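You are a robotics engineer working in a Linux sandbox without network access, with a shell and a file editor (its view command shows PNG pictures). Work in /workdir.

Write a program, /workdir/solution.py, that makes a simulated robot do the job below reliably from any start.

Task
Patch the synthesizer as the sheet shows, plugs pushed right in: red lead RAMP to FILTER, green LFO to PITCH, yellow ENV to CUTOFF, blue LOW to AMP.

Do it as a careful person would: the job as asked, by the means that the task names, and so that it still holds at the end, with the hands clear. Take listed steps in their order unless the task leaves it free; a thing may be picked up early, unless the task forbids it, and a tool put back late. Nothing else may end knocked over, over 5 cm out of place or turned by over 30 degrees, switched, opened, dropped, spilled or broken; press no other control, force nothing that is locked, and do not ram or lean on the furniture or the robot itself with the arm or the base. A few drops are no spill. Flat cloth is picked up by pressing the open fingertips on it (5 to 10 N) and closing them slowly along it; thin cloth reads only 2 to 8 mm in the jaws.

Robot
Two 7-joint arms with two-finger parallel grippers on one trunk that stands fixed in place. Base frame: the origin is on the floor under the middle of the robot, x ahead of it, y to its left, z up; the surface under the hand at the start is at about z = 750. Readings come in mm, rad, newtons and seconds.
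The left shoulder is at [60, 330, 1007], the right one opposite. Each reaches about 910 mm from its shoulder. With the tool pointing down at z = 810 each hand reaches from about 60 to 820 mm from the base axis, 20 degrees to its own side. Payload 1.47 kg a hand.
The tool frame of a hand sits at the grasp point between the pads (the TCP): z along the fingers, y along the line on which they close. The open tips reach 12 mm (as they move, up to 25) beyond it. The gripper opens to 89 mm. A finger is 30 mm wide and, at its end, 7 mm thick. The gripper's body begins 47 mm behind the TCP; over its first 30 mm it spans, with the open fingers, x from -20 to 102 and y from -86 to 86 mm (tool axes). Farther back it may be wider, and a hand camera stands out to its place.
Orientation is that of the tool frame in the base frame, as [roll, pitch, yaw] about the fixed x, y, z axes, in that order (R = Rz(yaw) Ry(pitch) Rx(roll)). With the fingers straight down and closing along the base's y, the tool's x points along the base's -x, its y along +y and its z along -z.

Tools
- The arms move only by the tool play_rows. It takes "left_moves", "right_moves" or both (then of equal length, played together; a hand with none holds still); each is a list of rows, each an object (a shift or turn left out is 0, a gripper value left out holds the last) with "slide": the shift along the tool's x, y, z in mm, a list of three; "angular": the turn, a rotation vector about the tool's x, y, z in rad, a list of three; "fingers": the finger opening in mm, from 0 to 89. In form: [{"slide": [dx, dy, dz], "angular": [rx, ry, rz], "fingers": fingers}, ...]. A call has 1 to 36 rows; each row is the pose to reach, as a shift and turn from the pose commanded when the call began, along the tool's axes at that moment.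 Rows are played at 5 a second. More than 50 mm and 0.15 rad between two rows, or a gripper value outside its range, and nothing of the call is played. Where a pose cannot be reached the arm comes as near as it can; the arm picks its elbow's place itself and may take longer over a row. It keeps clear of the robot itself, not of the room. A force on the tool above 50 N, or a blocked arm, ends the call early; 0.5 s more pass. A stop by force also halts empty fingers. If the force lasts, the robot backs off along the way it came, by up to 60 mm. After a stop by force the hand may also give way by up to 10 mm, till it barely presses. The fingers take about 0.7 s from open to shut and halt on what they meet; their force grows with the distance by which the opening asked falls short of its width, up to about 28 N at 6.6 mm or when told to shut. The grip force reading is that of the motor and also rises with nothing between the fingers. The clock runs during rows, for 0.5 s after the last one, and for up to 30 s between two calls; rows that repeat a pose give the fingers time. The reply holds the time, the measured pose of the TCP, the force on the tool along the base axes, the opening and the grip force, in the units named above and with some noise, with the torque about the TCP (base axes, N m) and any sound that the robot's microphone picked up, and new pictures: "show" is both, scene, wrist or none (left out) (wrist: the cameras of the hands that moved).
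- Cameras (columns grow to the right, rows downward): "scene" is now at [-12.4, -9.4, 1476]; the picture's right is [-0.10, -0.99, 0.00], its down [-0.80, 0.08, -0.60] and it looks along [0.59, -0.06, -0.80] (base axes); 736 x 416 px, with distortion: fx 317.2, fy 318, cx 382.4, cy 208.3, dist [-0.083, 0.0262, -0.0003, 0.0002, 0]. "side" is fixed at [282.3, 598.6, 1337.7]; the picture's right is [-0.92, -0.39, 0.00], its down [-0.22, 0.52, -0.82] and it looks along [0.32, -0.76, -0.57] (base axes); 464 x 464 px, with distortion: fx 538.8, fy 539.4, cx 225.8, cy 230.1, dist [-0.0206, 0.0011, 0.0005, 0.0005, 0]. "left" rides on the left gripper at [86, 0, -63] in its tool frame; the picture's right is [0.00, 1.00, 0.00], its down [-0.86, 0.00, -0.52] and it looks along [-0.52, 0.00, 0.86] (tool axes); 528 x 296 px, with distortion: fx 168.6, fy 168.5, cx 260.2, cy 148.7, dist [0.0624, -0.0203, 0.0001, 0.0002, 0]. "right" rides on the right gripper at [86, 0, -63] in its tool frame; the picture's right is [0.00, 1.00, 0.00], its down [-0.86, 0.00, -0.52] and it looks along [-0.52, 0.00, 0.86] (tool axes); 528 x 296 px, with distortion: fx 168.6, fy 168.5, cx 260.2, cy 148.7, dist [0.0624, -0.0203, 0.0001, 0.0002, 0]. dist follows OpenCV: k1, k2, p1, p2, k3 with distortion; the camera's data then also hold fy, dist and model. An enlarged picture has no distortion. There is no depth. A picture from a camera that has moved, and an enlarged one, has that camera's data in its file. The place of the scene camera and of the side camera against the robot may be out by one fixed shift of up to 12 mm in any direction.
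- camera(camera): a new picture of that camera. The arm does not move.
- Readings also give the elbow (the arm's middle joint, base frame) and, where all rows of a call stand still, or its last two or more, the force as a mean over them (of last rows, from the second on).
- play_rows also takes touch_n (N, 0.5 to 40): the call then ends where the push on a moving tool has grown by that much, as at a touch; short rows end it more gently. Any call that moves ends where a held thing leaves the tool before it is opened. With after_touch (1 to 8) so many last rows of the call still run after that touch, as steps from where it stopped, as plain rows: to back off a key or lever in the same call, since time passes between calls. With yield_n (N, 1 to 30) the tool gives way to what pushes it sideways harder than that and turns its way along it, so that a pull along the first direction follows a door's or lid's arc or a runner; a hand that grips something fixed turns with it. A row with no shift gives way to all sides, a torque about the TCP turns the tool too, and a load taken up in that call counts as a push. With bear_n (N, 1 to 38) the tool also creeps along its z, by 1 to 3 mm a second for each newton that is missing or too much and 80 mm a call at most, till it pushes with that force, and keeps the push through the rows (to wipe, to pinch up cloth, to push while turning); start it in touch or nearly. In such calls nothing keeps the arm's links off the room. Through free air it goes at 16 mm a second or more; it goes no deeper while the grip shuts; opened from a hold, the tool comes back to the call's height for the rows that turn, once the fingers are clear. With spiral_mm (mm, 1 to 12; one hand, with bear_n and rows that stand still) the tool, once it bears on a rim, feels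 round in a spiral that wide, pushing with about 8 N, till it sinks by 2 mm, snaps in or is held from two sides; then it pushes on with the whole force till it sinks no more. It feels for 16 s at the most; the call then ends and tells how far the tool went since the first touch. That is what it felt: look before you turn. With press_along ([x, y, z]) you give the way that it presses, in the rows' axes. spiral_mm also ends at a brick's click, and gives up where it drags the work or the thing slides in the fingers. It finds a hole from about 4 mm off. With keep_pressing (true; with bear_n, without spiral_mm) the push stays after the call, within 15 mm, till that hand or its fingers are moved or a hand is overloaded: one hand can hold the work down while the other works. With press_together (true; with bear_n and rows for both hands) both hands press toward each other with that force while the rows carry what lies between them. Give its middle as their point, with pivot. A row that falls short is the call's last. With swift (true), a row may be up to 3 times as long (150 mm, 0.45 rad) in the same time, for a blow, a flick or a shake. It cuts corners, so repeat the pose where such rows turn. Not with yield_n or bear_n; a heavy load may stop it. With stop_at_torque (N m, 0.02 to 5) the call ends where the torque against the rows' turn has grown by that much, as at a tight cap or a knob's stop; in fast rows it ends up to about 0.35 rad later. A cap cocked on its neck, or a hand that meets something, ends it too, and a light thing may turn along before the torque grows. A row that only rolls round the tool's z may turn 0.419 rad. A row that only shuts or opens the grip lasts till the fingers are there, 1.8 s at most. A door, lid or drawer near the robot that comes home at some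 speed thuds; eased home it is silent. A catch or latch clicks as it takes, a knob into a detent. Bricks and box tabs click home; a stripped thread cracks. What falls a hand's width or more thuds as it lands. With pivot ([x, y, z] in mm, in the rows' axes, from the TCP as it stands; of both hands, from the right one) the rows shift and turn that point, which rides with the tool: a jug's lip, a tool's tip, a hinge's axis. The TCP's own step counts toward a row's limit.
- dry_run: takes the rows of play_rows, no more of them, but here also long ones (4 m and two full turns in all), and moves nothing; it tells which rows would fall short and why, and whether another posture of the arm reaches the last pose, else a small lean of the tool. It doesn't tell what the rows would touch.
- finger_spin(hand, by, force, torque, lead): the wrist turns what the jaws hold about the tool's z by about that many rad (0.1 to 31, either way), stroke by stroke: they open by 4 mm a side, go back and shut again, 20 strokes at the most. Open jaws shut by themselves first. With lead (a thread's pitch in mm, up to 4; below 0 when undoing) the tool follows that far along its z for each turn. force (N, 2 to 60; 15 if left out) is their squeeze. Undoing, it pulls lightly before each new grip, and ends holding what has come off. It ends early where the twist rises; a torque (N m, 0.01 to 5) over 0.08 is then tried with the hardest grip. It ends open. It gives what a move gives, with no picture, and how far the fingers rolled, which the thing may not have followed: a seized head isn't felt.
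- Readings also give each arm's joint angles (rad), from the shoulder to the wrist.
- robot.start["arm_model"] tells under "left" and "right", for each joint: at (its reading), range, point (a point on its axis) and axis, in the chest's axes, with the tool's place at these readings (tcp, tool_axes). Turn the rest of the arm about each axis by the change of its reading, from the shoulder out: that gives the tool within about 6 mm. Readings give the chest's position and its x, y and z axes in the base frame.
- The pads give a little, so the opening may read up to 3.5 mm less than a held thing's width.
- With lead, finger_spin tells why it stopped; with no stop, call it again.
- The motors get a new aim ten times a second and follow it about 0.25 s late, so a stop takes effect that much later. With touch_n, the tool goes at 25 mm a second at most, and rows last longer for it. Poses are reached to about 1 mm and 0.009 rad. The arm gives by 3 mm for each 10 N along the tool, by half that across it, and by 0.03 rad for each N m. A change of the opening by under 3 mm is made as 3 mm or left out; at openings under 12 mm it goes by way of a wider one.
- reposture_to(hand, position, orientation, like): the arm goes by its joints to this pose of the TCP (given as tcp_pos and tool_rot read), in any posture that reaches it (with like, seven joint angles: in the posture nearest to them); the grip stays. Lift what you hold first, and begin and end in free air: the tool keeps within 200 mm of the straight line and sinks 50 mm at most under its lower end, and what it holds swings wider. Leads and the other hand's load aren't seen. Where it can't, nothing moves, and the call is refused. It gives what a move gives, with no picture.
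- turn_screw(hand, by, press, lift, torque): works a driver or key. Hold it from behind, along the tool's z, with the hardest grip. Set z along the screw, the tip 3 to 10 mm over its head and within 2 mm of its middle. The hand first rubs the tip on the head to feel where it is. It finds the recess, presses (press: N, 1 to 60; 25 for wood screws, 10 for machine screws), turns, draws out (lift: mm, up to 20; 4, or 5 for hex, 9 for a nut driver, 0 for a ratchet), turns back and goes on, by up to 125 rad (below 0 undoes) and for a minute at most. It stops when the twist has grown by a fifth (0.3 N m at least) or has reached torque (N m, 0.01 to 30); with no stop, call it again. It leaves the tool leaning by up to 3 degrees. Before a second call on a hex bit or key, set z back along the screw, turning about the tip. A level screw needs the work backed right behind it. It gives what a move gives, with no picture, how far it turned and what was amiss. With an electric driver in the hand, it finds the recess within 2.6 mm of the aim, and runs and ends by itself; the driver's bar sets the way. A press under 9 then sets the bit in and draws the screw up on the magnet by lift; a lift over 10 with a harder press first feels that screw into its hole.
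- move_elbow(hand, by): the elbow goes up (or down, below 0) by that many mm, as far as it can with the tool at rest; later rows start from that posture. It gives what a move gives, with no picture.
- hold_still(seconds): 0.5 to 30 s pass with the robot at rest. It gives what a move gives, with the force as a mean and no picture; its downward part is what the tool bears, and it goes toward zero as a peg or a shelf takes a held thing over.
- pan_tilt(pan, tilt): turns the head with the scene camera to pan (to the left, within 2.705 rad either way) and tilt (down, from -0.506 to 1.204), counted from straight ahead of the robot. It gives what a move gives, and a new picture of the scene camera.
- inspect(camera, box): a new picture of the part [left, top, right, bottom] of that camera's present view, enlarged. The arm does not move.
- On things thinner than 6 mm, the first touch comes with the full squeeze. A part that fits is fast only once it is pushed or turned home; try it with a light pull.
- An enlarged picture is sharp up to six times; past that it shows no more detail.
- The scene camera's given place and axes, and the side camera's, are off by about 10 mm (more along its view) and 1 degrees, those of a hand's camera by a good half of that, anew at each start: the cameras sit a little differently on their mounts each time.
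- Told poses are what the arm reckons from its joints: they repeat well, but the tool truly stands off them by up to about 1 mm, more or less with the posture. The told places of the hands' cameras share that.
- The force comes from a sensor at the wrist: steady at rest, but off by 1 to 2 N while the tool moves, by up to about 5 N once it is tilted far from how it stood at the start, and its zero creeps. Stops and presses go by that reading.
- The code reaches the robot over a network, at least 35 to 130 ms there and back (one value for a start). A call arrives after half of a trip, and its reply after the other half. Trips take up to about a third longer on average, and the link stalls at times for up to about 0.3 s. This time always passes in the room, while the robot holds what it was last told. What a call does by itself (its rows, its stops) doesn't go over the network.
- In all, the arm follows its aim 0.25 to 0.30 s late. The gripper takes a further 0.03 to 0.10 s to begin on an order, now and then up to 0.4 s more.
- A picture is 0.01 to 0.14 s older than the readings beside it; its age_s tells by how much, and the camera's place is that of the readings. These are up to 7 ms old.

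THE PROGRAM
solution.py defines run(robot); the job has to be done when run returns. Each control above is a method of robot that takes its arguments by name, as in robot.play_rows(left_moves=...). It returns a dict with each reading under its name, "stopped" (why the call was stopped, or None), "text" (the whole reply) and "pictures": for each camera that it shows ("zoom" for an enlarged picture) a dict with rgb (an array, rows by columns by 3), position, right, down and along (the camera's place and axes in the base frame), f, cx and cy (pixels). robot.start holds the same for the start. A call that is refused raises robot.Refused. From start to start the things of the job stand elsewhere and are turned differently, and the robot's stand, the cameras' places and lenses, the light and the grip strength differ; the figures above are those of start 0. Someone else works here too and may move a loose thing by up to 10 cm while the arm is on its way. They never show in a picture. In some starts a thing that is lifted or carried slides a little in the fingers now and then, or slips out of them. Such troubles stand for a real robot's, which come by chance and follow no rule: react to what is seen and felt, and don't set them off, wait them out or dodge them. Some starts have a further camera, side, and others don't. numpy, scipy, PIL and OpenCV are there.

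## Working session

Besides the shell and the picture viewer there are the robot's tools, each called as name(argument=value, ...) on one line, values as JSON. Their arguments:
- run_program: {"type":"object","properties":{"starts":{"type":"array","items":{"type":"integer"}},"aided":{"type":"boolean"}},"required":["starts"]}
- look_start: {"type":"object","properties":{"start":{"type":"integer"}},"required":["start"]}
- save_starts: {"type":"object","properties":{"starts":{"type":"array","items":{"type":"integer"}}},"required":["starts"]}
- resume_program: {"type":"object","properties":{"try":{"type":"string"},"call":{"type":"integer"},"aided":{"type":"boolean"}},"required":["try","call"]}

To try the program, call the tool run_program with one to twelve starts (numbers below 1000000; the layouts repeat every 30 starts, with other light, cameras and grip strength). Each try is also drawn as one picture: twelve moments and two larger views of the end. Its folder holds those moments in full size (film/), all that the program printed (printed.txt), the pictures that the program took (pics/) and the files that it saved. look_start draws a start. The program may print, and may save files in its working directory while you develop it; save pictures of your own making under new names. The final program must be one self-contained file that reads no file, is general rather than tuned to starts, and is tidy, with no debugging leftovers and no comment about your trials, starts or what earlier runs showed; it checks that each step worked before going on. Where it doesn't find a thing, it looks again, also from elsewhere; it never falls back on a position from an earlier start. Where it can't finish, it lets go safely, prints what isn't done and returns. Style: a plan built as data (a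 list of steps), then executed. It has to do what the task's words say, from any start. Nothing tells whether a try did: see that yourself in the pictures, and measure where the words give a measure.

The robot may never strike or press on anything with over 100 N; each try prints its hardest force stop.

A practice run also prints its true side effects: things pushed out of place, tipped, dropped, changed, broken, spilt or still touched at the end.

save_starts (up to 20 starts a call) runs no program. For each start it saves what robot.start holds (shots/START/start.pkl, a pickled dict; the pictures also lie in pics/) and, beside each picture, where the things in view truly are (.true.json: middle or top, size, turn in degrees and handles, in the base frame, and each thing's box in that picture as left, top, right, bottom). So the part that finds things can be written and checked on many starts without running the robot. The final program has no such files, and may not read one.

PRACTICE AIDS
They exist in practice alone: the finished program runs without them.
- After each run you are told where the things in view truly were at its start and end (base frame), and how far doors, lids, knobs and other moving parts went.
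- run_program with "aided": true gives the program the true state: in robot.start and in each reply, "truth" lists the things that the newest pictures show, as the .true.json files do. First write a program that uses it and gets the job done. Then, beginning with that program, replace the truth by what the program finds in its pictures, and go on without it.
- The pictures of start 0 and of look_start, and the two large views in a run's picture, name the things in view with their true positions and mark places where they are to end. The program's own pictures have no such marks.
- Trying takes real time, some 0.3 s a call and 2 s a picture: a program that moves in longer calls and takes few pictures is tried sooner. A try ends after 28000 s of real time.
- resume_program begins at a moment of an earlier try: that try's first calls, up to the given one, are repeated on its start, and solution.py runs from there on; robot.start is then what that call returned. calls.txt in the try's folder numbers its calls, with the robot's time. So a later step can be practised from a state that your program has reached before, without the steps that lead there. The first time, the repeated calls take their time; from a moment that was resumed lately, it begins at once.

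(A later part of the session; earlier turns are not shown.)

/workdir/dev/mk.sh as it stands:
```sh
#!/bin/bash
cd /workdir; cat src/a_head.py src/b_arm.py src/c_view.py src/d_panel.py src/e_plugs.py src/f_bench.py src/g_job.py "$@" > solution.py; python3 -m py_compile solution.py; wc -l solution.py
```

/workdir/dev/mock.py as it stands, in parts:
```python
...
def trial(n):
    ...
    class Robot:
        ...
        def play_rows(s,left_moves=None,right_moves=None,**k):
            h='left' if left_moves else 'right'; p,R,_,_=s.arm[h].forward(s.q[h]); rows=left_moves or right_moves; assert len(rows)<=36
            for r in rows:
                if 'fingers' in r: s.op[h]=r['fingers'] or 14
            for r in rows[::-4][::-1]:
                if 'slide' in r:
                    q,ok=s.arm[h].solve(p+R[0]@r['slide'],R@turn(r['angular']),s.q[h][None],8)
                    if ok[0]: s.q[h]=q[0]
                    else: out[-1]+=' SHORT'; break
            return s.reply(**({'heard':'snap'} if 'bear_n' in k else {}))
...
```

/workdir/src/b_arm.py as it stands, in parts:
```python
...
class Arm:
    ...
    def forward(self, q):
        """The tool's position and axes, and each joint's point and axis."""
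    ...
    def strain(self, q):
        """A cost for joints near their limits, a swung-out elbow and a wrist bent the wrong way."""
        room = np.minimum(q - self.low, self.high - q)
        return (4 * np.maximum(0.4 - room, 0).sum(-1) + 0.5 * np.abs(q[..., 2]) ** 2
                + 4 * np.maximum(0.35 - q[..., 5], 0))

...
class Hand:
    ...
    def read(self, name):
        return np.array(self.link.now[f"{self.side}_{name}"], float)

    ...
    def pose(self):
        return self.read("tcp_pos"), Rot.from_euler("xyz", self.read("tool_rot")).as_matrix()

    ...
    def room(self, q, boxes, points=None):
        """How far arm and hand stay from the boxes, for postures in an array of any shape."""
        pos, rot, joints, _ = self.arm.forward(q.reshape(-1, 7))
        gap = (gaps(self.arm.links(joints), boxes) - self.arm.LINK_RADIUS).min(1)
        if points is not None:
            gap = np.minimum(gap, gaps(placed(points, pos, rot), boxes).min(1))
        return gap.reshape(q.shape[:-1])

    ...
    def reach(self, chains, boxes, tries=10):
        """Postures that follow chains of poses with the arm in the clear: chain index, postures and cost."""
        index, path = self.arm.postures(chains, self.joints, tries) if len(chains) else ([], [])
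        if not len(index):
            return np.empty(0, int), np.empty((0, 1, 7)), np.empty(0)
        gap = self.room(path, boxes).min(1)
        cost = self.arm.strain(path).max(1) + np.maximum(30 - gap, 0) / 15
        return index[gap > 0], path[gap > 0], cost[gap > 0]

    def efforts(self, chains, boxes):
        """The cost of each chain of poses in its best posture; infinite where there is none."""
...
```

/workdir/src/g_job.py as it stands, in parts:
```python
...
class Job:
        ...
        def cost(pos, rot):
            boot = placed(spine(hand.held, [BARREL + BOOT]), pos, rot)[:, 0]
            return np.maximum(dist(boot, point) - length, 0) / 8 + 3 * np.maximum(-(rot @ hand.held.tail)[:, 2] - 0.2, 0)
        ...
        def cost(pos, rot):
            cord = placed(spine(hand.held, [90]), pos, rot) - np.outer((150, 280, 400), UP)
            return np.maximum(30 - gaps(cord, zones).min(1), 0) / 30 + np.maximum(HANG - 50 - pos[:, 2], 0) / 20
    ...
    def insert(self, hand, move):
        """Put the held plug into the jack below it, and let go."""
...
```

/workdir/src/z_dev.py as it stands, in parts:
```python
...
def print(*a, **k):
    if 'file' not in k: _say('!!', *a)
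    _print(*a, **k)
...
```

```bash
cd /workdir && cat src/f_bench.py; cat src/z_dev.py
```

```text
# ---------------------------------------------------------------- the table as a whole

SHEET_HALF, SHEET_LENGTH, SHEET_LEAN = 212.0, 300.0, 27 * DEG
# The squares of the sheet's legend: how far left of its middle and how far up its face they are.
LEGEND = {"red": (177.0, 60.0), "green": (-21.0, 60.0), "yellow": (177.0, 27.0), "blue": (-21.0, 27.0)}
WALL_AWAY, EDGE_AWAY = 540.0, 335.0  # the table reaches at least so far right of the synthesizer and before it


def find_sheet(silhouettes, table):
    """The middle of the sheet's foot and its axes (into it, left, up its face); None if its legend is not seen."""
    view, squares = silhouettes["red"].view, {colour: np.array([0.0, *at]) for colour, at in LEGEND.items()}
    height = table + squares["red"][2] * np.cos(SHEET_LEAN)
    reds, greens = (view.on_level(silhouettes[colour].cores()[0][:25], height) for colour in ("red", "green"))
    best, sheet = 8.0, None
    for red, green in product(reds, greens):
        yaw = azimuth_of(red - green) - np.pi / 2
        if abs(dist(red, green) - dist(squares["red"], squares["green"])) < 18 and abs(yaw) < 45 * DEG:
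            axes = turn(UP * yaw) @ turn([0.0, SHEET_LEAN, 0.0])
            foot = (red + green - axes @ (squares["red"] + squares["green"])) / 2
            score = sum(min(-silhouettes[c].depth((foot + axes @ at)[None])[0], 8.0) for c, at in squares.items())
            if score > best:
                best, sheet = score, (foot, axes)
    return sheet


def covers(view, corners):
    """A test of whether a pixel shows the solid with these corners."""
    outline = cv2.convexHull(view.project(corners).astype(np.float32))
    return lambda pixel: cv2.pointPolygonTest(outline, (float(pixel[0]), float(pixel[1])), False) >= 0


class Bench:
    """What stands and lies on the table: seated maps jacks to colours, loose and cords are kept by colour."""

    def __init__(self):
        self.panel, self.sheet, self.corner = Panel(), None, None
        self.seated, self.loose, self.cords = {}, {}, {}

    def socket(self, jack):
        """A plug as it stands when it is right in."""
        return Plug(self.panel.to_base(JACKS[jack]), UP)

    def furniture(self):
        """The table and the robot's mast."""
        return [box_between((-400, -2000, 0), (2000, 2000, self.panel.table)),
                box_between((-150, -70, 0), (40, 70, 1600))]

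    def case(self):
        cheeks = [self.panel.box((CASE_FRONT, y - 5, -CASE_HEIGHT), (CASE_BACK, y + 5, 2)) for y in (-CHEEK_Y, CHEEK_Y)]
        return cheeks + [self.panel.box((CASE_FRONT, -CASE_SIDE, -CASE_HEIGHT), (CASE_BACK, CASE_SIDE, 0))]

    def things(self, without=None):
        """The knobs, the wall, the sheet and the plugs, but for one."""
        boxes = [self.panel.box((45, -96, 0), (69, 96, 19)),
                 box_between((-2000, -2000, 0), (2000, self.corner[1], 2500))]
        if self.sheet is not None:
            boxes.append(box_between((0, -SHEET_HALF, 0), (200, SHEET_HALF, SHEET_LENGTH), *self.sheet))
        for plug in [self.socket(jack) for jack in self.seated] + sum(self.loose.values(), []):
            if without is None or dist(middle(plug), middle(without)) > 13:
                boxes += [rod(*spine(plug, (0, BARREL)), RADIUS), rod(*spine(plug, (-PIN, BARREL + BOOT)), 4.0)]
        return boxes

    def crowding(self, points, colour, room):
        """From 0 to 1: how near the other leads come to these points, seen from above."""
        others = [cord for other, cord in self.cords.items() if other != colour and len(cord)]
        nearest = min((dist(cord[:, None, :2], points[:, :2]).min() for cord in others), default=room)
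        return max(1 - nearest / room, 0.0)

    def levels(self, view):
        """For a pixel the height on which a loose plug would lie there; None on the sheet and on seated plugs."""
        panel = self.panel
        taken = [covers(view, around(middle(self.socket(jack)) + 6 * UP, 9, 9, 22)) for jack in self.seated]
        if self.sheet is not None:
            face = np.array([(0, y, z) for y in (-SHEET_HALF, SHEET_HALF) for z in (12, SHEET_LENGTH)])
            taken.append(covers(view, placed(face, *self.sheet)))
        on_panel = covers(view, panel.to_base(around(UP * RADIUS, CASE_BACK, CASE_SIDE)))
        return lambda pixel: None if any(test(pixel) for test in taken) else panel.z if on_panel(pixel) else panel.table

    def find_leads(self, view):
        """Note the sheet, the loose plugs and the cords that a view of the whole table shows."""
        table = self.panel.table
        silhouettes = {colour: Silhouette(view, colour, self.panel.to_base(np.zeros(3))) for colour in COLOURS}
        self.sheet = find_sheet(silhouettes, table) or self.sheet
        level = self.levels(view)
        for colour, silhouette in silhouettes.items():
            ends = 2 - list(self.seated.values()).count(colour)
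            plugs = [plug for _, plug in spot_plugs(silhouette, level)] if ends else []
            self.loose[colour] = [plug for plug in plugs if abs(plug.shoulder[1]) < 720][:ends]
            self.cords[colour] = view.on_level(np.argwhere(silhouette.edge < 0.3)[::3, ::-1], table + 3)

    def standing(self, view, colour, jack):
        """From 0 to 1: how much of the barrel of a plug in this jack the view shows in its colour."""
        plug = self.socket(jack)
        silhouette = Silhouette(view, colour, plug.shoulder)
        side, _ = silhouette.bearings(plug)
        points = spine(plug, np.linspace(2, BARREL - 2, 6))[:, None] + np.outer((-4, 0, 4), side)
        return float((silhouette.depth(points) < 0).mean())


# ---- development hooks
import pickle as _pickle, time as _time, traceback as _tb
np.set_printoptions(precision=1, suppress=True, linewidth=220)
_S = dict(n=0, out=None, calls=None, views=[], job=None, tag='', truth=[])
def _say(*a):
    if _S['out'] is None: _S['out'] = open('out.txt', 'w')
    j = _S['job']; print(f"[{_S['n']} {j.link.now['time'] if j else 0:.0f}]", *a, file=_S['out'], flush=True)
_call = Link.call
def _logged(self, name, **k):
    if _S['calls'] is None: _S['calls'] = open('calls.log', 'w')
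    _S['n'] += 1
    try: r = _call(self, name, **k)
    except Refusal as e:
        _S['n'] -= 1; _say('REFUSED', str(e)[:160]); raise
    h = k.get('hand') or ('left' if 'left_moves' in k else 'right' if 'right_moves' in k else None)
    if 'truth' in r and r.get('pictures'): _S['truth'] = r['truth']
    line = f"{_S['n']} {r.get('time')} {_S['tag']} {name} "
    if h: line += f"{h[0]} {r[h+'_tcp_pos']} F{r[h+'_wrist_force']} op {r[h+'_opening']} {r[h+'_grasp_force']} q{np.round(r[h+'_joint angles'],1)} {({a:b for a,b in k.items() if a in ('touch_n','bear_n')}) or ''} {r.get('heard') or ''} {(r['stopped'] or '')[:110]} {[v for a,v in r.items() if 'since the' in a] or ''}"
    print(line, file=_S['calls'], flush=True)
    if h and (r.get('heard') or (r['stopped'] and 'as much as was asked' not in r['stopped'])): _say('  *', line[len(str(_S['n'])):].replace('stopped in row', 'row')[:260])
    return r
Link.call = _logged
_look = Camera.look
def _looked(self, points=None):
    v = _look(self, points); j = _S['job']; v.n = _S['n']
    _S['views'].append(dict(n=_S['n'], tag=_S['tag'], cam=self.name, fix=self.fix.copy(), truth=_S['truth'], pose=self.hand.pose if self.hand else None,
                            held=tuple(self.hand.held) if self.hand and self.hand.held else None, panel=(j.bench.panel.pose, j.bench.panel.z)))
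    _pickle.dump(_S['views'], open('views.pkl', 'wb')); return v
Camera.look = _looked
def _err(plug, colour):
    ts = [t for t in _S['truth'] if t['name'] == colour + ' plug']
    if not ts: return ''
    c = plug.shoulder + 6.5 * plug.tail; t = min(ts, key=lambda t: dist(t['centre'], c)); a = heading((t['yaw'] - 90) * DEG)
    d = c - t['centre']
    if t['tilt'] < 30: return f"err {d} tilt {t['tilt']}/{np.arccos(plug.tail[2])/DEG:.0f}"
    return f"err along/across/z {np.array([d@a, d@np.cross(UP,a), d[2]])} yaw {wrap(azimuth_of(plug.tail)-azimuth_of(a))/DEG:.0f} slope {90-t['tilt']}/{np.arcsin(plug.tail[2])/DEG:.0f}"
def _hook(owner, name, after=None, before=None):
    f = getattr(owner, name)
    def g(j, *a, **k):
        tag = _S['tag']; _S['tag'] = name
        if owner is Job: _S['job'] = j
        try:
            if before: before(j, *a)
            r = f(j, *a, **k)
            if after: after(j, r, *a)
            return r
        finally: _S['tag'] = tag
    setattr(owner, name, g)
def _snap(j, *a):
    if DEV_PICS: j.scene.look(around(j.bench.panel.to_base([-80, 0, 60]), 200, 380)); _say('  pic', _S['tag'])
def _perr(j):
    t = [t for t in _S['truth'] if t['name'] == 'patch synthesizer']; p = j.bench.panel
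    return f"perr {p.to_base([1,0,0])[:2]-t[0]['centre'][:2]} {p.yaw/DEG-t[0]['yaw']-90:.1f}" if t else ''
def _surveyed(j, r):
    b = j.bench
    if _S.get('last') != _S['n']: _say('survey', b.panel.pose * [1, 1, 57.3], len(b.seated), ' '.join(f'{c[0]}{p.shoulder[0]:.0f},{p.shoulder[1]:.0f},{azimuth_of(p.tail)/DEG:.0f}' for c, ps in b.loose.items() for p in ps))
    _S['last'] = _S['n']
_hook(Job, 'let_go'); _hook(Job, 'survey', _surveyed)
_hook(Job, 'calibrate', lambda j, r: _say('calibrated', j.bench.panel.pose * [1, 1, 57.3], round(j.bench.panel.z, 1), [c.fix * [1, 1, 1, 57, 57, 57] for c in [j.scene] + [h.camera for h in j.hands]]))
_hook(Panel, 'calibrate', lambda p, r, s: _say('  cal', round(r, 2), [len(x[1]) for x in s]))
_hook(Job, 'plug_in', before=lambda j, *a: (_say('== ', *a), _S.update(colour=a[0])))
_hook(Job, 'pick_up'); _hook(Job, 'sweep', lambda j, r, *a: _say('  sweep')); _hook(Job, 'aim')
_hook(Job, 'best_grasp', lambda j, g, *a: _say(f"  grasp {g.hand.side} lean {g.grip.lean/DEG:.0f} {(round(g.grip.roll/DEG, 0), *g.grip[2:])} cost {g.cost:.1f} {'' if g.direct else 'RELOC'}", g.plug.shoulder, g.plug.tail * 10, _err(g.plug, a[2].colour)))
_hook(Job, 'close_on', lambda j, r, h, p, g: _say('  shut', h.read('opening'), h.read('grasp_force'), _err(p, _S['colour']), 'dz', (middle(h.plug) - middle(p))))
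_hook(Job, 'check_hold', lambda j, r, h, c: _say('  hold', _err(h.plug, c)))
_hook(Panel, 'see_jack', lambda p, r, v, jack: v.camera.hand and _say('  jack', None if r is None else r - p.to_base(JACKS[jack])))
_hook(Job, 'raise_lead', lambda j, r, h, f: _say('  raised', f, 'CAUGHT' if r else '', h.pose[0]))
_hook(Job, 'lift_case', lambda j, r, h: _say('  case lifted', h.read('opening'), h.read('wrist_force')))
_hook(Job, 'lay_out', lambda j, r, *a: _say('  laid', r))
_hook(Job, 'carry', lambda j, r, h, *a: (_say('  carried az', round(azimuth_of(h.pose[1][:, 2]) / DEG), h.joints), h.camera.look()))
_hook(Job, 'put_down', lambda j, r, h, *a: _say('  put down', h.pose[0]))
_hook(Job, 'insert', lambda j, r, *a: _say('  inserted'))
_print = print
def print(*a, **k):
    if 'file' not in k: _say('!!', *a)
    _print(*a, **k)
DEV_PICS = True
```

```bash
cd /workdir && head -c 29000 src/g_job.py
```

```text
# ---------------------------------------------------------------- ways to hold a plug

Move = namedtuple("Move", "colour jack anchor")  # anchor: the jack that holds the lead's other plug, or None
Grip = namedtuple("Grip", "lean roll opening depth")
Grasp = namedtuple("Grasp", "cost hand plug grip direct")  # direct: the plug can be pushed in from this grip

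LEANS = {9: 0.0, 15: 0.2, 3: 0.3, 21: 0.8, -12: 1.0, -25: 2.0, 180: 1.0, 195: 1.5}  # in degrees, with their costs
PAD_START = 5.0  # from the plug's shoulder to the pads
RELEASE = 24.0   # the opening that lets go of a seated plug
HANG = 1210.0    # the height of the hand at which a lead hangs free
DETOUR = 7.0     # the cost of putting a plug down to take it anew
TETHER = 320.0   # how far a held plug's boot may go from that of the seated one


def held_with(grip):
    return plug_in_hand(grip.lean, grip.depth, PAD_START)


def grip_pose(grip, plug):
    level = np.cross(plug.tail, UP) * np.sign(np.cos(grip.lean))
    return pose_for(held_with(grip), plug, turn(plug.tail * grip.roll) @ level)


def grip_chain(grip, plug):
    """Two poses from which the hand's camera sees a plug from either side, and the pose that grips it."""
    pos, rot = grip_pose(grip, plug)
    return [(pos + 120 * UP + aside * rot[:, 1], rot) for aside in (35, -35)] + [(pos, rot)]


def grips_for(plug, boxes, floor):
    """For each lean the grip that stands clearest of the things around a plug, with its cost."""
    for lean, lean_cost in LEANS.items():
        ways = []
        for roll, opening, depth in product((0, 10, -10), (28, 20), (6.0, 3.5)):
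            grip = Grip(lean * DEG, roll * DEG, opening, depth)
            pos, rot = grip_pose(grip, plug)
            points = placed(hull(opening), pos + np.outer((0, 20, 50), UP), rot)
            gap = gaps(points, boxes).min()
            if gap > 0.5 and points[..., 2].min() > floor:
                ways.append((abs(roll) / 10 + (28 - opening) / 10 + (6 - depth) / 2 + max(7 - gap, 0) / 2, grip))
        if ways:
            yield min(ways)[0] + lean_cost, min(ways)[1]


def way_out(rot):
    """The shift that takes the open fingers off a seated plug."""
    return 12 * UP - 32 * unit(rot[:, 2] * [1, 1, 0])


def measure_plug(silhouettes, guess, bench):
    """The plug that several views show near the guess."""
    plug, _ = fit_plug(silhouettes, guess, lying_on(underside(guess), 10.0, 0.4))
    for level in (bench.panel.table, bench.panel.z):
        if underside(plug) < level + 4 and underside(plug) > level - 8:
            plug, _ = fit_plug(silhouettes, plug, lying_on(level, 0.2, 0.2))
    if min(silhouette.likeness(plug) for silhouette in silhouettes) < 0.55:
        raise Trouble("the hand's camera does not show the plug where it was seen")
    return plug


# ---------------------------------------------------------------- the job

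class Job:
    """The robot at its bench, and the things it can do there."""

    WHOLE_TABLE = around(np.array([560.0, 0.0, 780.0]), 300, 520)
    # Looks at the panel for a hand's camera: azimuths (as for the left hand), tilts, and the distance.
    STATIONS = [((-75, -60, -45), (70, 60), 250), ((-90, -60, -30), (5, 15, 25), 210), ((45, 30, 15), (60, 50), 230)]

    def __init__(self, robot):
        self.link, self.bench, self.scene = Link(robot), Bench(), None
        self.hands = [Hand(self.link, side) for side in SIDES]
        self.ready, self.misses = False, []

    def other(self, hand):
        return self.hands[hand is self.hands[0]]

    def boxes(self, hand, without=None):
        """All that this hand has to keep clear of."""
        bench = self.bench
        if bench.panel.pose is None:
            standing = [box_between((300, -2000, 0), (2000, 2000, TABLE_Z + 120))]
        else:
            standing = bench.case() + bench.things(without)
        return bench.furniture() + standing + self.other(hand).boxes()

    def park(self, hand):
        """Take an empty hand up and aside, out of the scene camera's view of the table."""
        place = np.array([340.0, hand.sign * 345.0, 1130.0])
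        if dist(hand.pose[0], place) > 20:
            if hand.pose[0][2] < TABLE_Z + 190:
                hand.slide(hand.pose[0] * [1, 1, 0] + UP * (TABLE_Z + 200), touch=2 * GENTLE)
            hand.travel([[(place, tool_axes(0, 0))]], [0], self.boxes(hand), tries=30)

    # ---- looking

    def find_panel(self):
        """Search the whole table for the panel; give a view of the table and one of the panel."""
        for hand in self.hands:
            self.park(hand)
        panel, wide = self.bench.panel, self.scene.look(self.WHOLE_TABLE)
        _, pose = panel.search(wide, np.array([580.0, 0.0, 0.0]), 330, 40 * DEG)
        if pose is None:
            raise Trouble("the synthesizer is not in view")
        panel.pose = pose[:3]
        if self.bench.corner is None:
            self.bench.corner = pose[:2] - (EDGE_AWAY, WALL_AWAY)
        close = self.scene.look(panel.outline(30))
        sighting = panel.sight(close, panel.pose, 40, 10 * DEG)
        if sighting is None:
            raise Trouble("the synthesizer's jacks are not in view")
        panel.pose = sighting[0]
        return wide, close

    def calibrate(self):
        """Look at the panel from all sides, and fit the cameras' mountings to its known pattern."""
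        bench, panel = self.bench, self.bench.panel
        self.scene = Camera(self.link, "scene", self.link.call("pan_tilt", pan=0.0, tilt=0.9)["pictures"]["scene"])
        for hand in self.hands:
            hand.grip(30)
        wide, close = self.find_panel()
        bench.find_leads(wide)
        views = [close]
        for hand in self.hands:
            for azimuths, tilts, distance in self.STATIONS:
                ways = list(product(enumerate(azimuths), enumerate(tilts)))
                target = panel.to_base([-20, 0, 0])
                poses = [hand.camera.aim(target, distance, tool_axes(panel.yaw + hand.sign * azimuth * DEG, tilt * DEG))
                         for (_, azimuth), (_, tilt) in ways]
                hand.travel([[pose] for pose in poses], [(i + j) / 2 for (i, _), (j, _) in ways], self.boxes(hand))
                views.append(hand.camera.look(panel.outline(25)))
            self.park(hand)
        for stage in range(3):
            seen = [(view, panel.sight(view, panel.pose, 90, 10 * DEG)) for view in views]
            sightings = [(view, *sighting[1:]) for view, sighting in seen if sighting]
            counts = Counter(view.camera for view, _, _ in sightings)
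            if not counts[self.scene] or min(counts[hand.camera] for hand in self.hands) < 2:
                raise Trouble("the panel was seen too seldom to calibrate the cameras")
            if panel.calibrate(sightings) > panel.TOLERANCE:
                raise Trouble("the views of the panel do not agree")
            if stage == 1:
                panel.learn(sightings)
        bench.corner = panel.pose[:2] - (EDGE_AWAY, WALL_AWAY)
        self.ready = True

    def survey(self):
        """With the hands parked, see where the synthesizer and the leads are and which plugs are in."""
        if not self.link.moved:
            return
        bench = self.bench
        wide, close = self.find_panel()
        for jack, colour in list(bench.seated.items()):
            if bench.standing(close, colour, jack) < 0.25 and bench.panel.see_jack(close, jack) is not None:
                del bench.seated[jack]
        bench.find_leads(wide)
        self.link.moved = False

    # ---- planning

    def seats(self, held, move):
        """Poses that seat a held plug and leave the fingers a way out: their costs, and chains that lead to them.

        A lead's loop falls ahead of the hand that brings its second plug; from the front or the right it
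        falls away from the jacks that are still to be used.
        """
        bench, costs, chains = self.bench, [], []
        case, things = bench.case() + bench.furniture(), bench.things()
        loop_matters = move.anchor and len(bench.seated) < 2 * len(PATCH) - 1
        for azimuth in np.arange(-105, 106, 7.5) * DEG:
            pos, rot = pose_for(held, bench.socket(move.jack), heading(bench.panel.yaw + azimuth - np.pi / 2))
            points = placed(hull(RELEASE), pos + np.outer((0, 0.5, 1), way_out(rot)), rot)
            gap = min(gaps(points, things).min(), 3 * gaps(points, case).min())
            if gap > 2:
                costs.append(max(12 - gap, 0) / 4 + (3 * max(20 * DEG - azimuth, 0) if loop_matters else 0))
                chains.append([(pos + 110 * UP, rot), (pos, rot)])
        return np.array(costs), chains

    def seat_cost(self, hand, held, move):
        costs, chains = self.seats(held, move)
        return min(costs + hand.efforts(chains, self.boxes(hand)), default=np.inf)

    def best_grasp(self, hands, plugs, move):
        """The best way for one of the hands to take one of the plugs, straight to the jack if it can."""
        bench, ways = self.bench, []
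        for plug in plugs:
            pads = spine(plug, (5, 20, 35))[:, None] + np.outer((-12, 0, 12), unit(np.cross(plug.tail, UP)))
            cost = 6 * bench.crowding(pads.reshape(-1, 3), move.colour, 14)
            cost += 2 * sum(dist(middle(plug), place) < 12 for place in self.misses)
            floor = min(bench.panel.table, underside(plug)) + 0.3
            ways += [(cost + more, plug, grip) for more, grip in grips_for(plug, bench.case() + bench.things(plug), floor)]
        grasps = []
        for hand in hands:
            efforts = hand.efforts([grip_chain(grip, plug) for _, plug, grip in ways], self.boxes(hand))
            seat_cost = lru_cache(None)(lambda lean: self.seat_cost(hand, plug_in_hand(lean, 6.0, PAD_START), move))
            for (cost, plug, grip), effort in zip(ways, efforts):
                if effort < np.inf:
                    onward = seat_cost(grip.lean)
                    grasps.append(Grasp(cost + effort + min(onward, DETOUR), hand, plug, grip, onward < DETOUR))
        if not grasps:
            raise Trouble(f"no {move.colour} plug is in view and in reach")
        return min(grasps, key=lambda grasp: grasp.cost)

    def lying_costs(self, plugs, colour):
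        """How poor each of these places on the table is for a plug that is to be taken up again."""
        bench, grip = self.bench, Grip(15 * DEG, 0.0, 28, 6.0)
        chains = [grip_chain(grip, plug) for plug in plugs]
        costs = np.min([hand.efforts(chains, bench.furniture() + bench.things()) for hand in self.hands], 0)
        for i, plug in enumerate(plugs):
            line = spine(plug, np.linspace(-PIN, 90, 7))
            edge = min((line[:, :2] - bench.corner).min(0) - (0, 120))
            gap = gaps(line, bench.case()).min()
            costs[i] += 5 * bench.crowding(line, colour, 60) + max(40 - edge, 0) / 20 + max(70 - gap, 0) / 20
            costs[i] += np.inf if edge < 0 or gap < 10 else 0
        return costs

    # ---- taking a plug

    def pick_up(self, move):
        """Take a loose plug across its barrel; give the grasp."""
        bench, colour = self.bench, move.colour
        grasp = self.best_grasp(self.hands, bench.loose[colour], move)
        hand, seen = grasp.hand, grasp.plug
        chain = grip_chain(grasp.grip, seen)
        hand.travel([chain], [0], self.boxes(hand))
        hand.grip(grasp.grip.opening)

        def look(plug, size):
            return Silhouette(hand.camera.look(around(middle(plug), size)), colour, plug.shoulder)

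        silhouettes = [look(seen, 60)]
        hand.slide(*chain[1])
        silhouettes.append(look(seen, 60))
        spotted = [plug for _, plug in spot_plugs(silhouettes[1], lambda _: underside(seen))]
        guess = min(spotted, key=lambda plug: dist(middle(plug), middle(seen)), default=seen)
        plug = measure_plug(silhouettes, guess, bench)
        bench.loose[colour] = [plug] + [p for p in bench.loose[colour] if p is not seen]

        grasp = self.best_grasp([hand], [plug], move)
        pos, rot = grip_pose(grasp.grip, plug)
        if np.linalg.norm(turn_between(hand.pose[1], rot)) > 0.5:
            hand.travel([[(pos + 120 * UP, rot), (pos, rot)]], [0], self.boxes(hand))
        hand.slide(pos + 100 * UP, rot)
        hand.feel_to(pos + 35 * UP, rot)
        if abs(hand.read("opening") - grasp.grip.opening) > 3:
            hand.grip(grasp.grip.opening)
        plug = measure_plug(silhouettes + [look(plug, 45)], plug, bench)
        self.misses.append(middle(seen))
        self.close_on(hand, plug, grasp.grip)
        self.check_hold(hand, colour)
        bench.loose[colour] = bench.loose[colour][1:]
        self.misses.pop()
        return grasp

    def close_on(self, hand, plug, grip):
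        """Lower the open fingers round a plug, feeling for what it lies on, and shut them."""
        pos, rot = grip_pose(grip, plug)
        hand.feel_to(pos + 12 * UP, rot)
        clearance = placed(hull(grip.opening), pos, rot)[:, 2].min() - underside(plug)
        if hand.slide(pos - UP * (clearance + 2.5) * (clearance < 2.5), rot, step=1.5, touch=GENTLE):
            early = hand.pose[0][2] - (pos[2] - clearance)
            if early > 3.5:
                raise Trouble("a finger came down on something beside the plug")
            plug = Plug(plug.shoulder + UP * early, plug.tail)
            hand.shift(UP * 1.0)
        opening = hand.grip(0)
        if abs(opening - 2 * RADIUS) > 2.5:
            raise Trouble(f"the fingers shut to {opening:.1f} mm, which is not a plug's barrel")
        hand.take(plug)

    def check_hold(self, hand, colour):
        """See with the hand's camera how the plug sits between the pads."""
        plug = hand.plug
        silhouette = Silhouette(hand.camera.look(around(middle(plug), 25, 25, 25)), colour, plug.shoulder)
        if (silhouette.depth(spine(plug, np.linspace(5, BARREL, 6))) < 0).mean() < 0.5:
            raise Trouble(f"the hand does not hold the {colour} plug by its barrel")

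    # ---- freeing a lead

    def raise_lead(self, hand, force):
        """Lift the held plug till its lead hangs, turning about the shoulder; tell whether the cord caught."""
        while hand.pose[0][2] < HANG - 10:
            pos, rot = hand.pose
            if pos[2] < TABLE_Z + 140:
                goal = pos * [1, 1, 0] + UP * (TABLE_Z + 150), rot
            else:
                arm = pos - hand.arm.point[1]
                angle = min(HANG - pos[2], 110) / np.hypot(*arm[:2])
                swing = turn(unit(np.cross(arm, UP)) * angle)
                goal = pos - arm + swing @ arm, swing @ rot
            if hand.slide(*goal, step=12.0, touch=force):
                hand.shift(-15 * UP)
                return True
            if hand.pose[0][2] < pos[2] + 5:
                break
        return False

    def lift_case(self, hand):
        """Take the front end of the cheek on this hand's side, and raise the synthesizer off its front feet."""
        panel = self.bench.panel
        pos, rot = panel.to_base([CASE_FRONT - 25, hand.sign * CHEEK_Y, -14]), tool_axes(panel.yaw + np.pi, 0)
        hand.travel([[(pos + 110 * UP, rot), (pos, rot)]], [0], self.boxes(hand))
        hand.grip(30)
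        hand.feel_to(pos, rot)
        if not hand.slide(pos - 18 * rot[:, 0], rot, step=1.5, touch=2.0) or not 7 < hand.grip(0) < 14:
            raise Trouble("the hand found no hold on the synthesizer's cheek")
        hand.shift(12 * UP, step=2.0)

    def lower_case(self, hand):
        hand.shift(-12 * UP, step=2.0)
        hand.grip(30)
        hand.shift(15 * hand.pose[1][:, 0])
        self.park(hand)

    def free_lead(self, hand):
        """Lift a lead clear of the table. If it runs under the synthesizer, the other hand tips that up."""
        if not self.raise_lead(hand, GENTLE):
            return
        helper = self.other(hand)
        self.lift_case(helper)
        try:
            caught = self.raise_lead(hand, GENTLE)
        finally:
            self.lower_case(helper)
        if caught and self.raise_lead(hand, 14.0):
            raise Trouble("the cord is caught")

    # ---- carrying

    def tied_to(self, hand, point, length):
        """A cost for poses that take the held plug's boot farther than length from a point."""
        def cost(pos, rot):
            boot = placed(spine(hand.held, [BARREL + BOOT]), pos, rot)[:, 0]
            return np.maximum(dist(boot, point) - length, 0) / 8 + 3 * np.maximum(-(rot @ hand.held.tail)[:, 2] - 0.2, 0)
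        return cost

    def hanging_from(self, hand):
        """A cost for poses from which the hanging lead would drag on the table or sweep over the synthesizer."""
        top = 200 if self.bench.seated else 25
        zones = self.bench.things() + [self.bench.panel.box((-110, -150, -60), (110, 150, top))]

        def cost(pos, rot):
            cord = placed(spine(hand.held, [90]), pos, rot) - np.outer((150, 280, 400), UP)
            return np.maximum(30 - gaps(cord, zones).min(1), 0) / 30 + np.maximum(HANG - 50 - pos[:, 2], 0) / 20
        return cost

    def lay_out(self, hand, move):
        """Lay the lead's far end on the free table, tail toward the jack; give the place of its tip."""
        bench, yaw = self.bench, self.bench.panel.yaw
        floor = bench.socket(move.jack).shoulder * [1, 1, 0] + UP * (bench.panel.table + RADIUS)
        places = list(product(np.arange(120, 241, 12) * DEG, (280, 230)))
        ends = [Plug(floor + length * heading(yaw + bearing), -heading(yaw + bearing)) for bearing, length in places]
        costs = self.lying_costs(ends, move.colour) + [abs(bearing - np.pi) + (280 - n) / 60 for bearing, n in places]
        seat_costs, seats = self.seats(hand.held, move)
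        seat_costs += hand.efforts(seats, self.boxes(hand))
        ways = []
        for cost, end in zip(costs, ends):
            onward = seat_costs + self.across_cord(seats, end.shoulder)
            for part in (1.0, 0.5, 0.0) if cost + min(onward, default=np.inf) < np.inf else ():
                azimuth = part * azimuth_of(seats[onward.argmin()][1][1][:, 2])
                tip = (spine(end, [-PIN])[0] - 110 * heading(azimuth)) * [1, 1, 0]
                chain = [(tip + along * end.tail + z * UP, tool_axes(azimuth, 30 * DEG))
                         for along, z in ((-30, HANG - 20), (60, 1075), (170, 990))]
                ways.append((chain, cost + onward.min() - part, end))
        if not ways:
            raise Trouble("there is no free place for the lead's far end")
        chains, costs, ends = zip(*sorted(ways, key=lambda way: way[1])[:30])
        best = hand.travel(chains, costs, self.boxes(hand), self.hanging_from(hand))
        hand.play([{}] * 8)
        for pose in chains[best][1:]:
            hand.slide(*pose, step=15.0)
        bench.loose[move.colour] = [ends[best]]
        return spine(ends[best], [-PIN])[0]

    def across_cord(self, seats, end):
        """A cost for each seating pose in which the hand would stand over the cord that trails to this end."""
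        angles = np.array([abs(wrap(azimuth_of(end - pos) - azimuth_of(-rot[:, 2]))) for _, (pos, rot) in seats])
        return np.maximum(75 * DEG - angles, 0) * 5

    def carry(self, hand, move):
        """Bring the held plug upright over its jack."""
        costs, chains = self.seats(hand.held, move)
        if move.anchor:
            boot, lay = spine(self.bench.socket(move.anchor), [BARREL + BOOT])[0], azimuth_of(hand.plug.tail)
            hand.feel_to(hand.pose[0] + 100 * UP + 20 * unit(boot - hand.pose[0]))
            costs = costs + [abs(wrap(azimuth_of(rot[:, 2]) - lay)) / 2 for _, (_, rot) in chains]
            tie = self.tied_to(hand, boot, TETHER)
        else:
            self.free_lead(hand)
            end = self.lay_out(hand, move)
            costs = costs + self.across_cord(chains, end)
            tie = self.tied_to(hand, end, CORD - 30)
        hand.travel(chains, costs, self.boxes(hand), tie)

    def put_down(self, hand, move):
        """Lay the held plug on the free table, where it is easy to take again, and let go."""
        bench, now, (colour, _, anchor) = self.bench, hand.plug, move
        plugs = [Plug(np.array([x, y, bench.panel.table + RADIUS]), heading(azimuth))
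                 for x in range(300, 561, 50) for y in range(-400, 401, 50) for azimuth in (-35 * DEG, 0, 35 * DEG)]
        tie = spine(bench.socket(anchor), [BARREL + BOOT])[0] if anchor else None
        plugs = [plug for plug in plugs if gaps(spine(plug, (0, 45, 90)), bench.case()).min() > 30
                 and (not anchor or dist(spine(plug, [BARREL + BOOT])[0], tie) < TETHER - 30)]
        away = np.array([dist(plug.shoulder, now.shoulder) / 100 + dist(plug.tail, now.tail) for plug in plugs])
        for other in bench.loose[colour]:
            away += [max(150 - dist(plug.shoulder, other.shoulder), 0) / 40 for plug in plugs]
        near = np.argsort(away)[:60]
        plugs, costs = [plugs[i] for i in near], away[near] + self.lying_costs([plugs[i] for i in near], colour)
        poses = [pose_for(hand.held, plug, np.cross(plug.tail, UP) * np.sign(hand.held.tail[0])) for plug in plugs]
        if now.shoulder[2] < TABLE_Z + 100:
            hand.slide(hand.pose[0] + 100 * UP, touch=GENTLE)
        best = hand.travel([[(pos + 100 * UP, rot), (pos, rot)] for pos, rot in poses], np.minimum(costs, 50),
                           self.boxes(hand), self.tied_to(hand, tie, TETHER) if anchor else None)
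        pos, rot = poses[best]
        hand.slide(pos - 5 * UP, rot, step=6.0, touch=GENTLE)
        hand.shift(UP * 1.5)
        hand.grip(28)

    # ---- pushing in

    def aim(self, hand, move):
        """Look at the jack from above; give the pose that seats the held plug, and whether a cord lies near."""
        self.check_hold(hand, move.colour)
        place = self.bench.socket(move.jack).shoulder
        view = hand.camera.look(around(place, 45))
        seen = self.bench.panel.see_jack(view, move.jack)
        cord = min(Silhouette(view, colour, place).depth(place[None])[0] for colour in COLOURS) < 11
        if seen is None and not cord:
            raise Trouble(f"the {move.jack} jack is not where it was")
        return *pose_for(hand.held, Plug(place if seen is None else seen, UP), hand.pose[1][:, 1]), cord

    def sweep(self, hand, pos, rot):
        """Push cords away from a jack with the pin's tip, in a spiral close over the panel."""
        centre = pos + (PIN + 1) * UP
        hand.slide(centre, rot, step=3.0, touch=GENTLE)
        start = hand.pose[0]
        ways = [(centre + min(0.7 * k, 15) * heading(0.55 * k) - start) @ rot for k in range(1, 35)]
        hand.play([{"slide": way.tolist()} for way in ways], touch_n=1.5 * GENTLE)
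        hand.shift(8 * UP)
        hand.slide(centre + 6 * UP, rot)

    def push(self, hand, **feeling):
        """Press the held plug straight down; tell whether it was heard to snap home."""
        hand.play([{}] * 5, bear_n=25, press_along=(-UP @ hand.pose[1]).tolist(), **feeling)
        return "snap" in str(self.link.last.get("heard"))

    def push_home(self, hand, pos, rot):
        """Feel the pin into the jack and push. If it stops just short, a cord may be under a finger: grip higher."""
        hand.slide(pos, rot, step=2.0, touch=GENTLE)
        if self.push(hand, spiral_mm=5):
            return True
        if hand.pose[0][2] - pos[2] > 12 or hand.pose[0][2] - hand.plug.shoulder[2] > 30:
            return False
        plug = hand.plug
        hand.grip(RELEASE - 4)
        hand.shift(8 * UP)
        hand.grip(0)
        hand.take(Plug(plug.shoulder + 2 * UP, UP))
        return self.push(hand, spiral_mm=1)

    def insert(self, hand, move):
        """Put the held plug into the jack below it, and let go."""
        for attempt in range(3):
            pos, rot, cord = self.aim(hand, move)
            hand.feel_to(pos + (PIN + 12) * UP, rot, touch=1.5 * GENTLE)
            if cord or attempt:
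                self.sweep(hand, pos, rot)
            if self.push_home(hand, pos, rot):
                self.bench.seated[move.jack] = move.colour
                hand.grip(RELEASE)
                hand.slide(hand.pose[0] + way_out(rot), step=8.0)
                hand.slide(hand.pose[0] + 3 * way_out(rot) + 60 * UP, touch=GENTLE)
                return
            hand.shift(35 * UP, step=6.0)
            hand.slide(pos + 110 * UP, rot)
        raise Trouble(f"the {move.colour} plug did not snap into {move.jack}")

    def plug_in(self, colour, jack, partner):
        """Put a loose plug of a lead into a jack; the lead's other plug belongs into partner."""
        move = Move(colour, jack, partner if partner in self.bench.seated else None)
        grasp = self.pick_up(move)
        try:
            if grasp.direct:
                self.carry(grasp.hand, move)
                self.insert(grasp.hand, move)
        finally:
            if grasp.hand.held is not None:
                self.put_down(grasp.hand, move)

    def is_in(self, colour, jack, partner):
        self.survey()
        return self.bench.seated.get(jack) == colour

    def is_calibrated(self):
        return self.ready

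    def let_go(self):
        """Open the hands and take them clear."""
        for hand in self.hands:
            if hand.read("opening") < 18:
                hand.grip(28)
            self.park(hand)


# ---------------------------------------------------------------- the plan

Step = namedtuple("Step", "text act is_done arguments")
ATTEMPTS = 4


def make_plan():
    plan = [Step("calibrate the cameras on the synthesizer's panel", Job.calibrate, Job.is_calibrated, ())]
    for colour, source, target in PATCH:
        plan += [Step(f"push a {colour} plug into {jack}", Job.plug_in, Job.is_in, (colour, jack, partner))
                 for jack, partner in ((source, target), (target, source))]
    return plan


def run(robot):
    """Carry out the first step that is not done, till all are; a step that fails is tried again."""
    job, plan, attempts = Job(robot), make_plan(), Counter()
    step, todo = plan[0], plan
    while todo and attempts[step] <= ATTEMPTS:
        try:
            job.let_go()
            todo = plan if not job.ready else [s for s in plan if not s.is_done(job, *s.arguments)]
            step = todo[0] if todo else step
            if todo and attempts[step] < ATTEMPTS:
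                step.act(job, *step.arguments)
        except Trouble as trouble:
            print(f"{step.text}: {trouble}")
        attempts[step] += 1
    print("Not done: " + "; ".join(step.text for step in todo) if todo else "The synthesizer is patched.")
```

```bash
cd /workdir && tail -c +29001 src/g_job.py
```

```text
(no output)
```

```bash
cd /workdir && nproc && sed -i "s/turn(r\['angular'\])/turn(r.get('angular',[0,0,0]))/" dev/mock.py && timeout 560 python3 dev/mock.py 0 29 13 9 | sed 's/ ~[01]\..//g'
```

```text
2
== 0 [525. -92.   0.] ~2.4 ~2.8
  RAMP   l [496. 170.] 4 lean 9  c0.0 top-97 lay 204/310 az -97 ~2.2
  FILTER l [ 306. -100.] 24 lean 9  c0.0 az 23 ~2.5
  LFO    l [373.  50.] -1 lean 9  c0.3 top23 lay 120/310 az 22 ~2.2
  PITCH  l [405. 116.] -60 lean 9  c1.3 ~2.9 az 15 ~3.0
  ENV    r [ 524. -291.] 0 lean 15  c0.5 top75 lay 180/310 az 75 ~2.1
  CUTOFF l [ 285. -137.] -0 lean 9  c0.1 az 22 ~2.7
  LOW    r [ 556. -395.] -11 lean 9  c0.0 ~2.1 top98 lay 204/310 az 98 ~2.6
  AMP    r [ 306. -280.] 24 lean 21  c2.5 ~2.3 az 90 ~2.1
  !! The synthesizer is patched. 14s
== 29 [687.   -37.    -3.98] ~2.4 ~2.5
  RAMP   l [555. 220.] 24 lean 9  c0.0 top-51 lay 200/310 az -79 ~2.1
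  FILTER l [468. -29.] 20 lean 9  c0.0 az 34 ~2.1
  LFO    l [488. 125.] -5 lean 9  c0.5 top18 lay 140/310 az 19 ~2.1
  PITCH  r [503. 117.] -40 lean 9  c0.7 az 4 ~2.3
  ENV    r [ 533. -188.] 16 lean 9  c0.0 top71 lay 152/310 az 71 ~2.1
  CUTOFF l [472.  31.] -28 lean 9  c0.0 az 26
  LOW    r [ 617. -312.] 1 lean 9  c0.0 ~2.0 top101 lay 200/310 az 94 ~2.3
  AMP    r [ 455. -209.] 20 lean 9  c0.0 ~2.4 az 71 ~2.2
  !! The synthesizer is patched. 15s
== 13 [503.   -82.     2.98] ~2.6 ~2.5
  RAMP   l [567. 187.] -25 lean 9  c0.0 top-102 lay 159/310 az -102 ~2.2
  FILTER l [274.  94.] -21 lean 15  c0.5 ~2.1 az 33 ~2.9
  LFO    l [419. 128.] -18 lean 9  c0.3 top13 lay 123/310 az 26 ~2.6
  PITCH  l [372. 119.] -57 lean 15  c1.6 ~2.7 az 18 ~2.9
  ENV    r [ 589. -289.] 12 lean 9  c7.2 top78 lay 183/310 az 78 ~2.3
  CUTOFF l [ 266. -139.] 3 lean 9  c0.1 az 18 ~2.2
  LOW    r [ 512. -355.] 36 lean 9  c0.0 top108 lay 195/310 az 108 ~2.5
  !! push a blue plug into AMP: the left arm has no free way to its goal
  !! push a blue plug into AMP: the left arm has no free way to its goal
  !! push a blue plug into AMP: the left arm has no free way to its goal
  !! push a blue plug into AMP: the left arm has no free way to its goal
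  !! Not done: push a blue plug into AMP 15s
== 9 [597.    75.    -2.98] ~2.3 ~2.5
  RAMP   l [465. 388.] 24 lean 9  c0.0 top-108 lay 201/310 az -85 ~2.1
  FILTER l [378.  79.] 21 lean 9  c0.0 az 42 ~2.2
  LFO    l [496. 247.] 36 lean 9  c0.5 top19 lay 141/310 az 20 ~2.3
  PITCH  r [410. 226.] -39 lean 15  c1.7 az 12 ~2.4
  ENV    r [416.  -6.] 0 lean 9  c0.1 top72 lay 141/310 az 72 ~2.4
  CUTOFF r [408. 181.] -39 lean 9  c0.0 ~3.9 az 87 ~2.3
  LOW    r [ 487. -137.] 8 lean 9  c0.0 ~2.1 top102 lay 201/310 az 95
  AMP    l [ 368. -101.] 21 lean 9  c0.0 az 20 ~2.7
  !! The synthesizer is patched. 14s
```

```bash
cd /workdir && cat > tmp/dbg.py <<'E'
import sys; sys.path.insert(0,'/workdir/dev')
import mock, lib, numpy as np
ob=lib.build
def b(P):
    G=ob(P); H=G['Hand']; r=H.route
    def route(s,goals,costs,boxes,extra):
        try: return r(s,goals,costs,boxes,extra)
        except G['Trouble']:
            np.set_printoptions(precision=1,suppress=True,linewidth=200)
            print('now',s.joints,s.pose[0],'goal',s.arm.forward(goals[0])[0], goals[:3],len(goals))
            for i,bx in enumerate(boxes):
                g=s.room(goals,[bx],s.COARSE).max()
                if g<30: print(i,bx.centre,bx.half,g)
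            raise
    H.route=route; return G
mock.build=b
print(mock.trial(13)[-300:])
E
python3 tmp/dbg.py | head -20
```

```text
now [ 0.4 -0.7 -0.2  2.1 -0.2  1.7  0.1] [ 340.  345. 1130.] goal [[ 310.8 -260.9  898.8]] [[ 0.8  0.8  0.4  1.2 -0.   1.3  1.4]
 [ 0.9  0.7  0.3  1.2  0.   1.3  1.4]
 [ 0.8  0.8  0.4  1.2 -0.   1.3  1.4]] 10
27 [ 370.  -345.  1197.5] [75.  65.  92.5] 3.71826171875
now [ 0.4 -0.7 -0.2  2.1 -0.2  1.7  0.1] [ 340.  345. 1130.] goal [[ 310.8 -260.9  898.8]] [[ 0.8  0.8  0.4  1.2 -0.   1.3  1.4]
 [ 0.8  0.8  0.4  1.2 -0.   1.3  1.4]
 [ 1.1  0.7  0.   1.2  0.2  1.3  1.3]] 9
27 [ 370.  -345.  1197.5] [75.  65.  92.5] 3.5137481689453125
now [ 0.4 -0.7 -0.2  2.1 -0.2  1.7  0.1] [ 340.  345. 1130.] goal [[ 310.8 -260.9  898.8]] [[ 0.8  0.8  0.4  1.2 -0.   1.3  1.4]
 [ 1.2  0.7 -0.1  1.2  0.4  1.3  1.2]
 [ 0.8  0.8  0.5  1.2 -0.1  1.3  1.4]] 9
27 [ 370.  -345.  1197.5] [75.  65.  92.5] 3.68475341796875
now [ 0.4 -0.7 -0.2  2.1 -0.2  1.7  0.1] [ 340.  345. 1130.] goal [[ 310.8 -260.9  898.8]] [[ 0.8  0.8  0.4  1.2 -0.   1.3  1.4]
 [ 0.8  0.8  0.5  1.2 -0.1  1.3  1.4]
 [ 1.1  0.7 -0.1  1.2  0.3  1.3  1.2]] 11
27 [ 370.  -345.  1197.5] [75.  65.  92.5] 2.987213134765625
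left arm has no free way to its goal
  !! push a blue plug into AMP: the left arm has no free way to its goal
  !! push a blue plug into AMP: the left arm has no free way to its goal
  !! push a blue plug into AMP: the left arm has no free way to its goal
```

```bash
cd /workdir && python3 - <<'E'
p='src/b_arm.py'; s=open(p).read()
s=s.replace("""        cost = self.arm.strain(path).max(1) + np.maximum(30 - gap, 0) / 15
        return index[gap > 0], path[gap > 0], cost[gap > 0]
""","""        cost = self.arm.strain(path).max(1) + np.maximum(30 - gap, 0) / 15
        clear = (gap > 0) & (self.room(path[:, 0], boxes, self.COARSE) > 10)
        return index[clear], path[clear], cost[clear]
""")
open(p,'w').write(s)
E
timeout 560 python3 dev/mock.py 13 3 7 21 | sed 's/ ~[01]\..//g'; dev/mk.sh src/z_dev.py; cat tmp/o.sh
```

```text
== 13 [503.   -82.     2.98] ~2.6 ~2.5
  RAMP   l [567. 187.] -25 lean 9  c0.0 top-102 lay 159/310 az -102 ~2.2
  FILTER l [274.  94.] -21 lean 15  c0.5 ~2.1 az 33 ~2.9
  LFO    l [419. 128.] -18 lean 9  c0.3 top13 lay 123/310 az 26 ~2.6
  PITCH  l [372. 119.] -57 lean 15  c1.6 ~2.7 az 18 ~2.9
  ENV    r [ 589. -289.] 12 lean 9  c7.2 top78 lay 183/310 az 78 ~2.3
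  CUTOFF l [ 266. -139.] 3 lean 9  c0.1 az 18 ~2.2
  LOW    r [ 512. -355.] 36 lean 9  c0.0 top108 lay 195/310 az 108 ~2.5
  AMP    r [ 276. -234.] 15 lean 21  c2.6 ~2.5 az 93 ~2.1
  !! The synthesizer is patched. 13s
== 3 [608.   -25.    -3.98] ~2.6 ~2.5
  RAMP   l [439. 235.] -1 lean 9  c0.0 top-101 lay 200/310 az -86 ~2.2
  FILTER l [389. -17.] 20 lean 9  c0.0 az 26 ~2.1
  LFO    l [469. 153.] -18 lean 9  c0.4 top18 lay 140/310 az 19 ~2.0
  PITCH  r [424. 129.] -40 lean 9  c0.8 az -12 ~2.1
  ENV    l [ 439. -176.] 34 lean 9  c0.0 top18 lay 128/310 az 11 ~2.0
  CUTOFF l [457. 119.] -52 lean 3  c0.3 az 11 ~2.2
  LOW    r [ 459. -305.] -5 lean 9  c0.0 top101 lay 164/310 az 86 ~2.6
  AMP    r [371. -49.] -16 lean 9  c0.0 ~2.2 az -11 ~2.5
  !! The synthesizer is patched. 15s
== 7 [570.   -23.     2.98] ~2.6 ~2.5
  RAMP   l [390. 174.] 25 lean 9  c0.2 ~2.3 top-102 lay 159/310 az -95 ~2.2
  FILTER l [341. 153.] -21 lean 15  c0.2 ~2.2 az 33 ~2.0
  LFO    l [584. 184.] -9 lean 9  c0.3 top26 lay 123/310 az 26
  PITCH  r [439. 178.] -57 lean 9  c1.3 az -5 ~2.3
  ENV    l [ 378. -123.] -11 lean 9  c0.0 top18 lay 123/310 az 18 ~2.2
  CUTOFF l [442. 133.] -57 lean 3  c1.3 ~2.2 az 18 ~2.2
  LOW    r [ 415. -243.] 7 lean 9  c0.0 top108 lay 195/310 az 93 ~2.6
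  AMP    l [ 343. -175.] 15 lean 9  c0.0 az 18 ~2.1
  !! The synthesizer is patched. 14s
== 21 [652.  20.   0.] ~2.6 ~2.5
  RAMP   l [693. 311.] -23 lean 9  c0.0 top-90 lay 204/310 az -90
  FILTER l [433.  12.] 24 lean 9  c0.0 az 30 ~2.1
  LFO    l [492. 207.] 21 lean 9  c0.3 top23 lay 144/310 az 23 ~2.0
  PITCH  r [458. 161.] -36 lean 9  c1.0 az 7 ~2.3
  ENV    r [ 505. -113.] -11 lean 9  c0.0 top75 lay 156/310 az 75 ~2.2
  CUTOFF l [433.  73.] -24 lean 9  c0.0 az 30 ~2.7
  LOW    r [ 740. -252.] 7 lean -12  c8.0 RELOC
  LOW    r [ 550. -200.] 0 lean 9  c0.0 top90 lay 192/310 az 90
  AMP    l [ 417. -120.] 12 lean 9  c0.0 az 15
  !! The synthesizer is patched. 15s
1518 solution.py
#!/bin/bash
# short log of a run
for r in "$@"; do echo "#### $r"; grep -v "  cal \|  hold \|survey\|  raised 4.0  \|inserted\|calibrated" /workdir/runs/${r/_/_start}/out.txt | python3 -c "
import sys,re
o=''
for l in sys.stdin:
    m=re.match(r'\[(\d+) (\d+)\] +(.*)',l)
    if not m: continue
    n,t,s=m.groups()
    if s.startswith('=='): o+='\n'+n+' '+' '.join(s.split()[1:3])
    elif s.startswith('grasp'): g=re.match(r'grasp (.)\w+ lean (\S+) \((.*?)\) cost (\S+) (RELOC)? *\[ *(\S+) +(\S+)',s); last=f' {g[1]} L{g[2]}'+('' if g[3]=='0.0, 28, 6.0' else ' '+g[3])+f' c{g[4]} {g[5] or \"\"}({float(g[6]):.0f},{float(g[7]):.0f})'
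    elif s.startswith('shut'): o+=last+' F'+s.split()[2]
    elif s.startswith('laid'): o+=' lay('+','.join(str(round(float(x))) for x in re.findall(r'-?[\d.]+',s)[:2])+')'
    elif s.startswith('carried'): o+=' az'+s.split()[2]
    elif s.startswith('jack'): o+=' J?' if 'None' in s else ' J'
    elif s.startswith('*') and 'bear_n' in s: z=re.search(r', ([\d.]+)\] F',s)[1]; o+=f' [{n}: {z} '+('snap' if 'snap ' in s else 'NO '+s.split('hand):')[-1][:24])+']'
    else: o+=' | '+n+' '+s[:150]
print(o.strip())"; done
```

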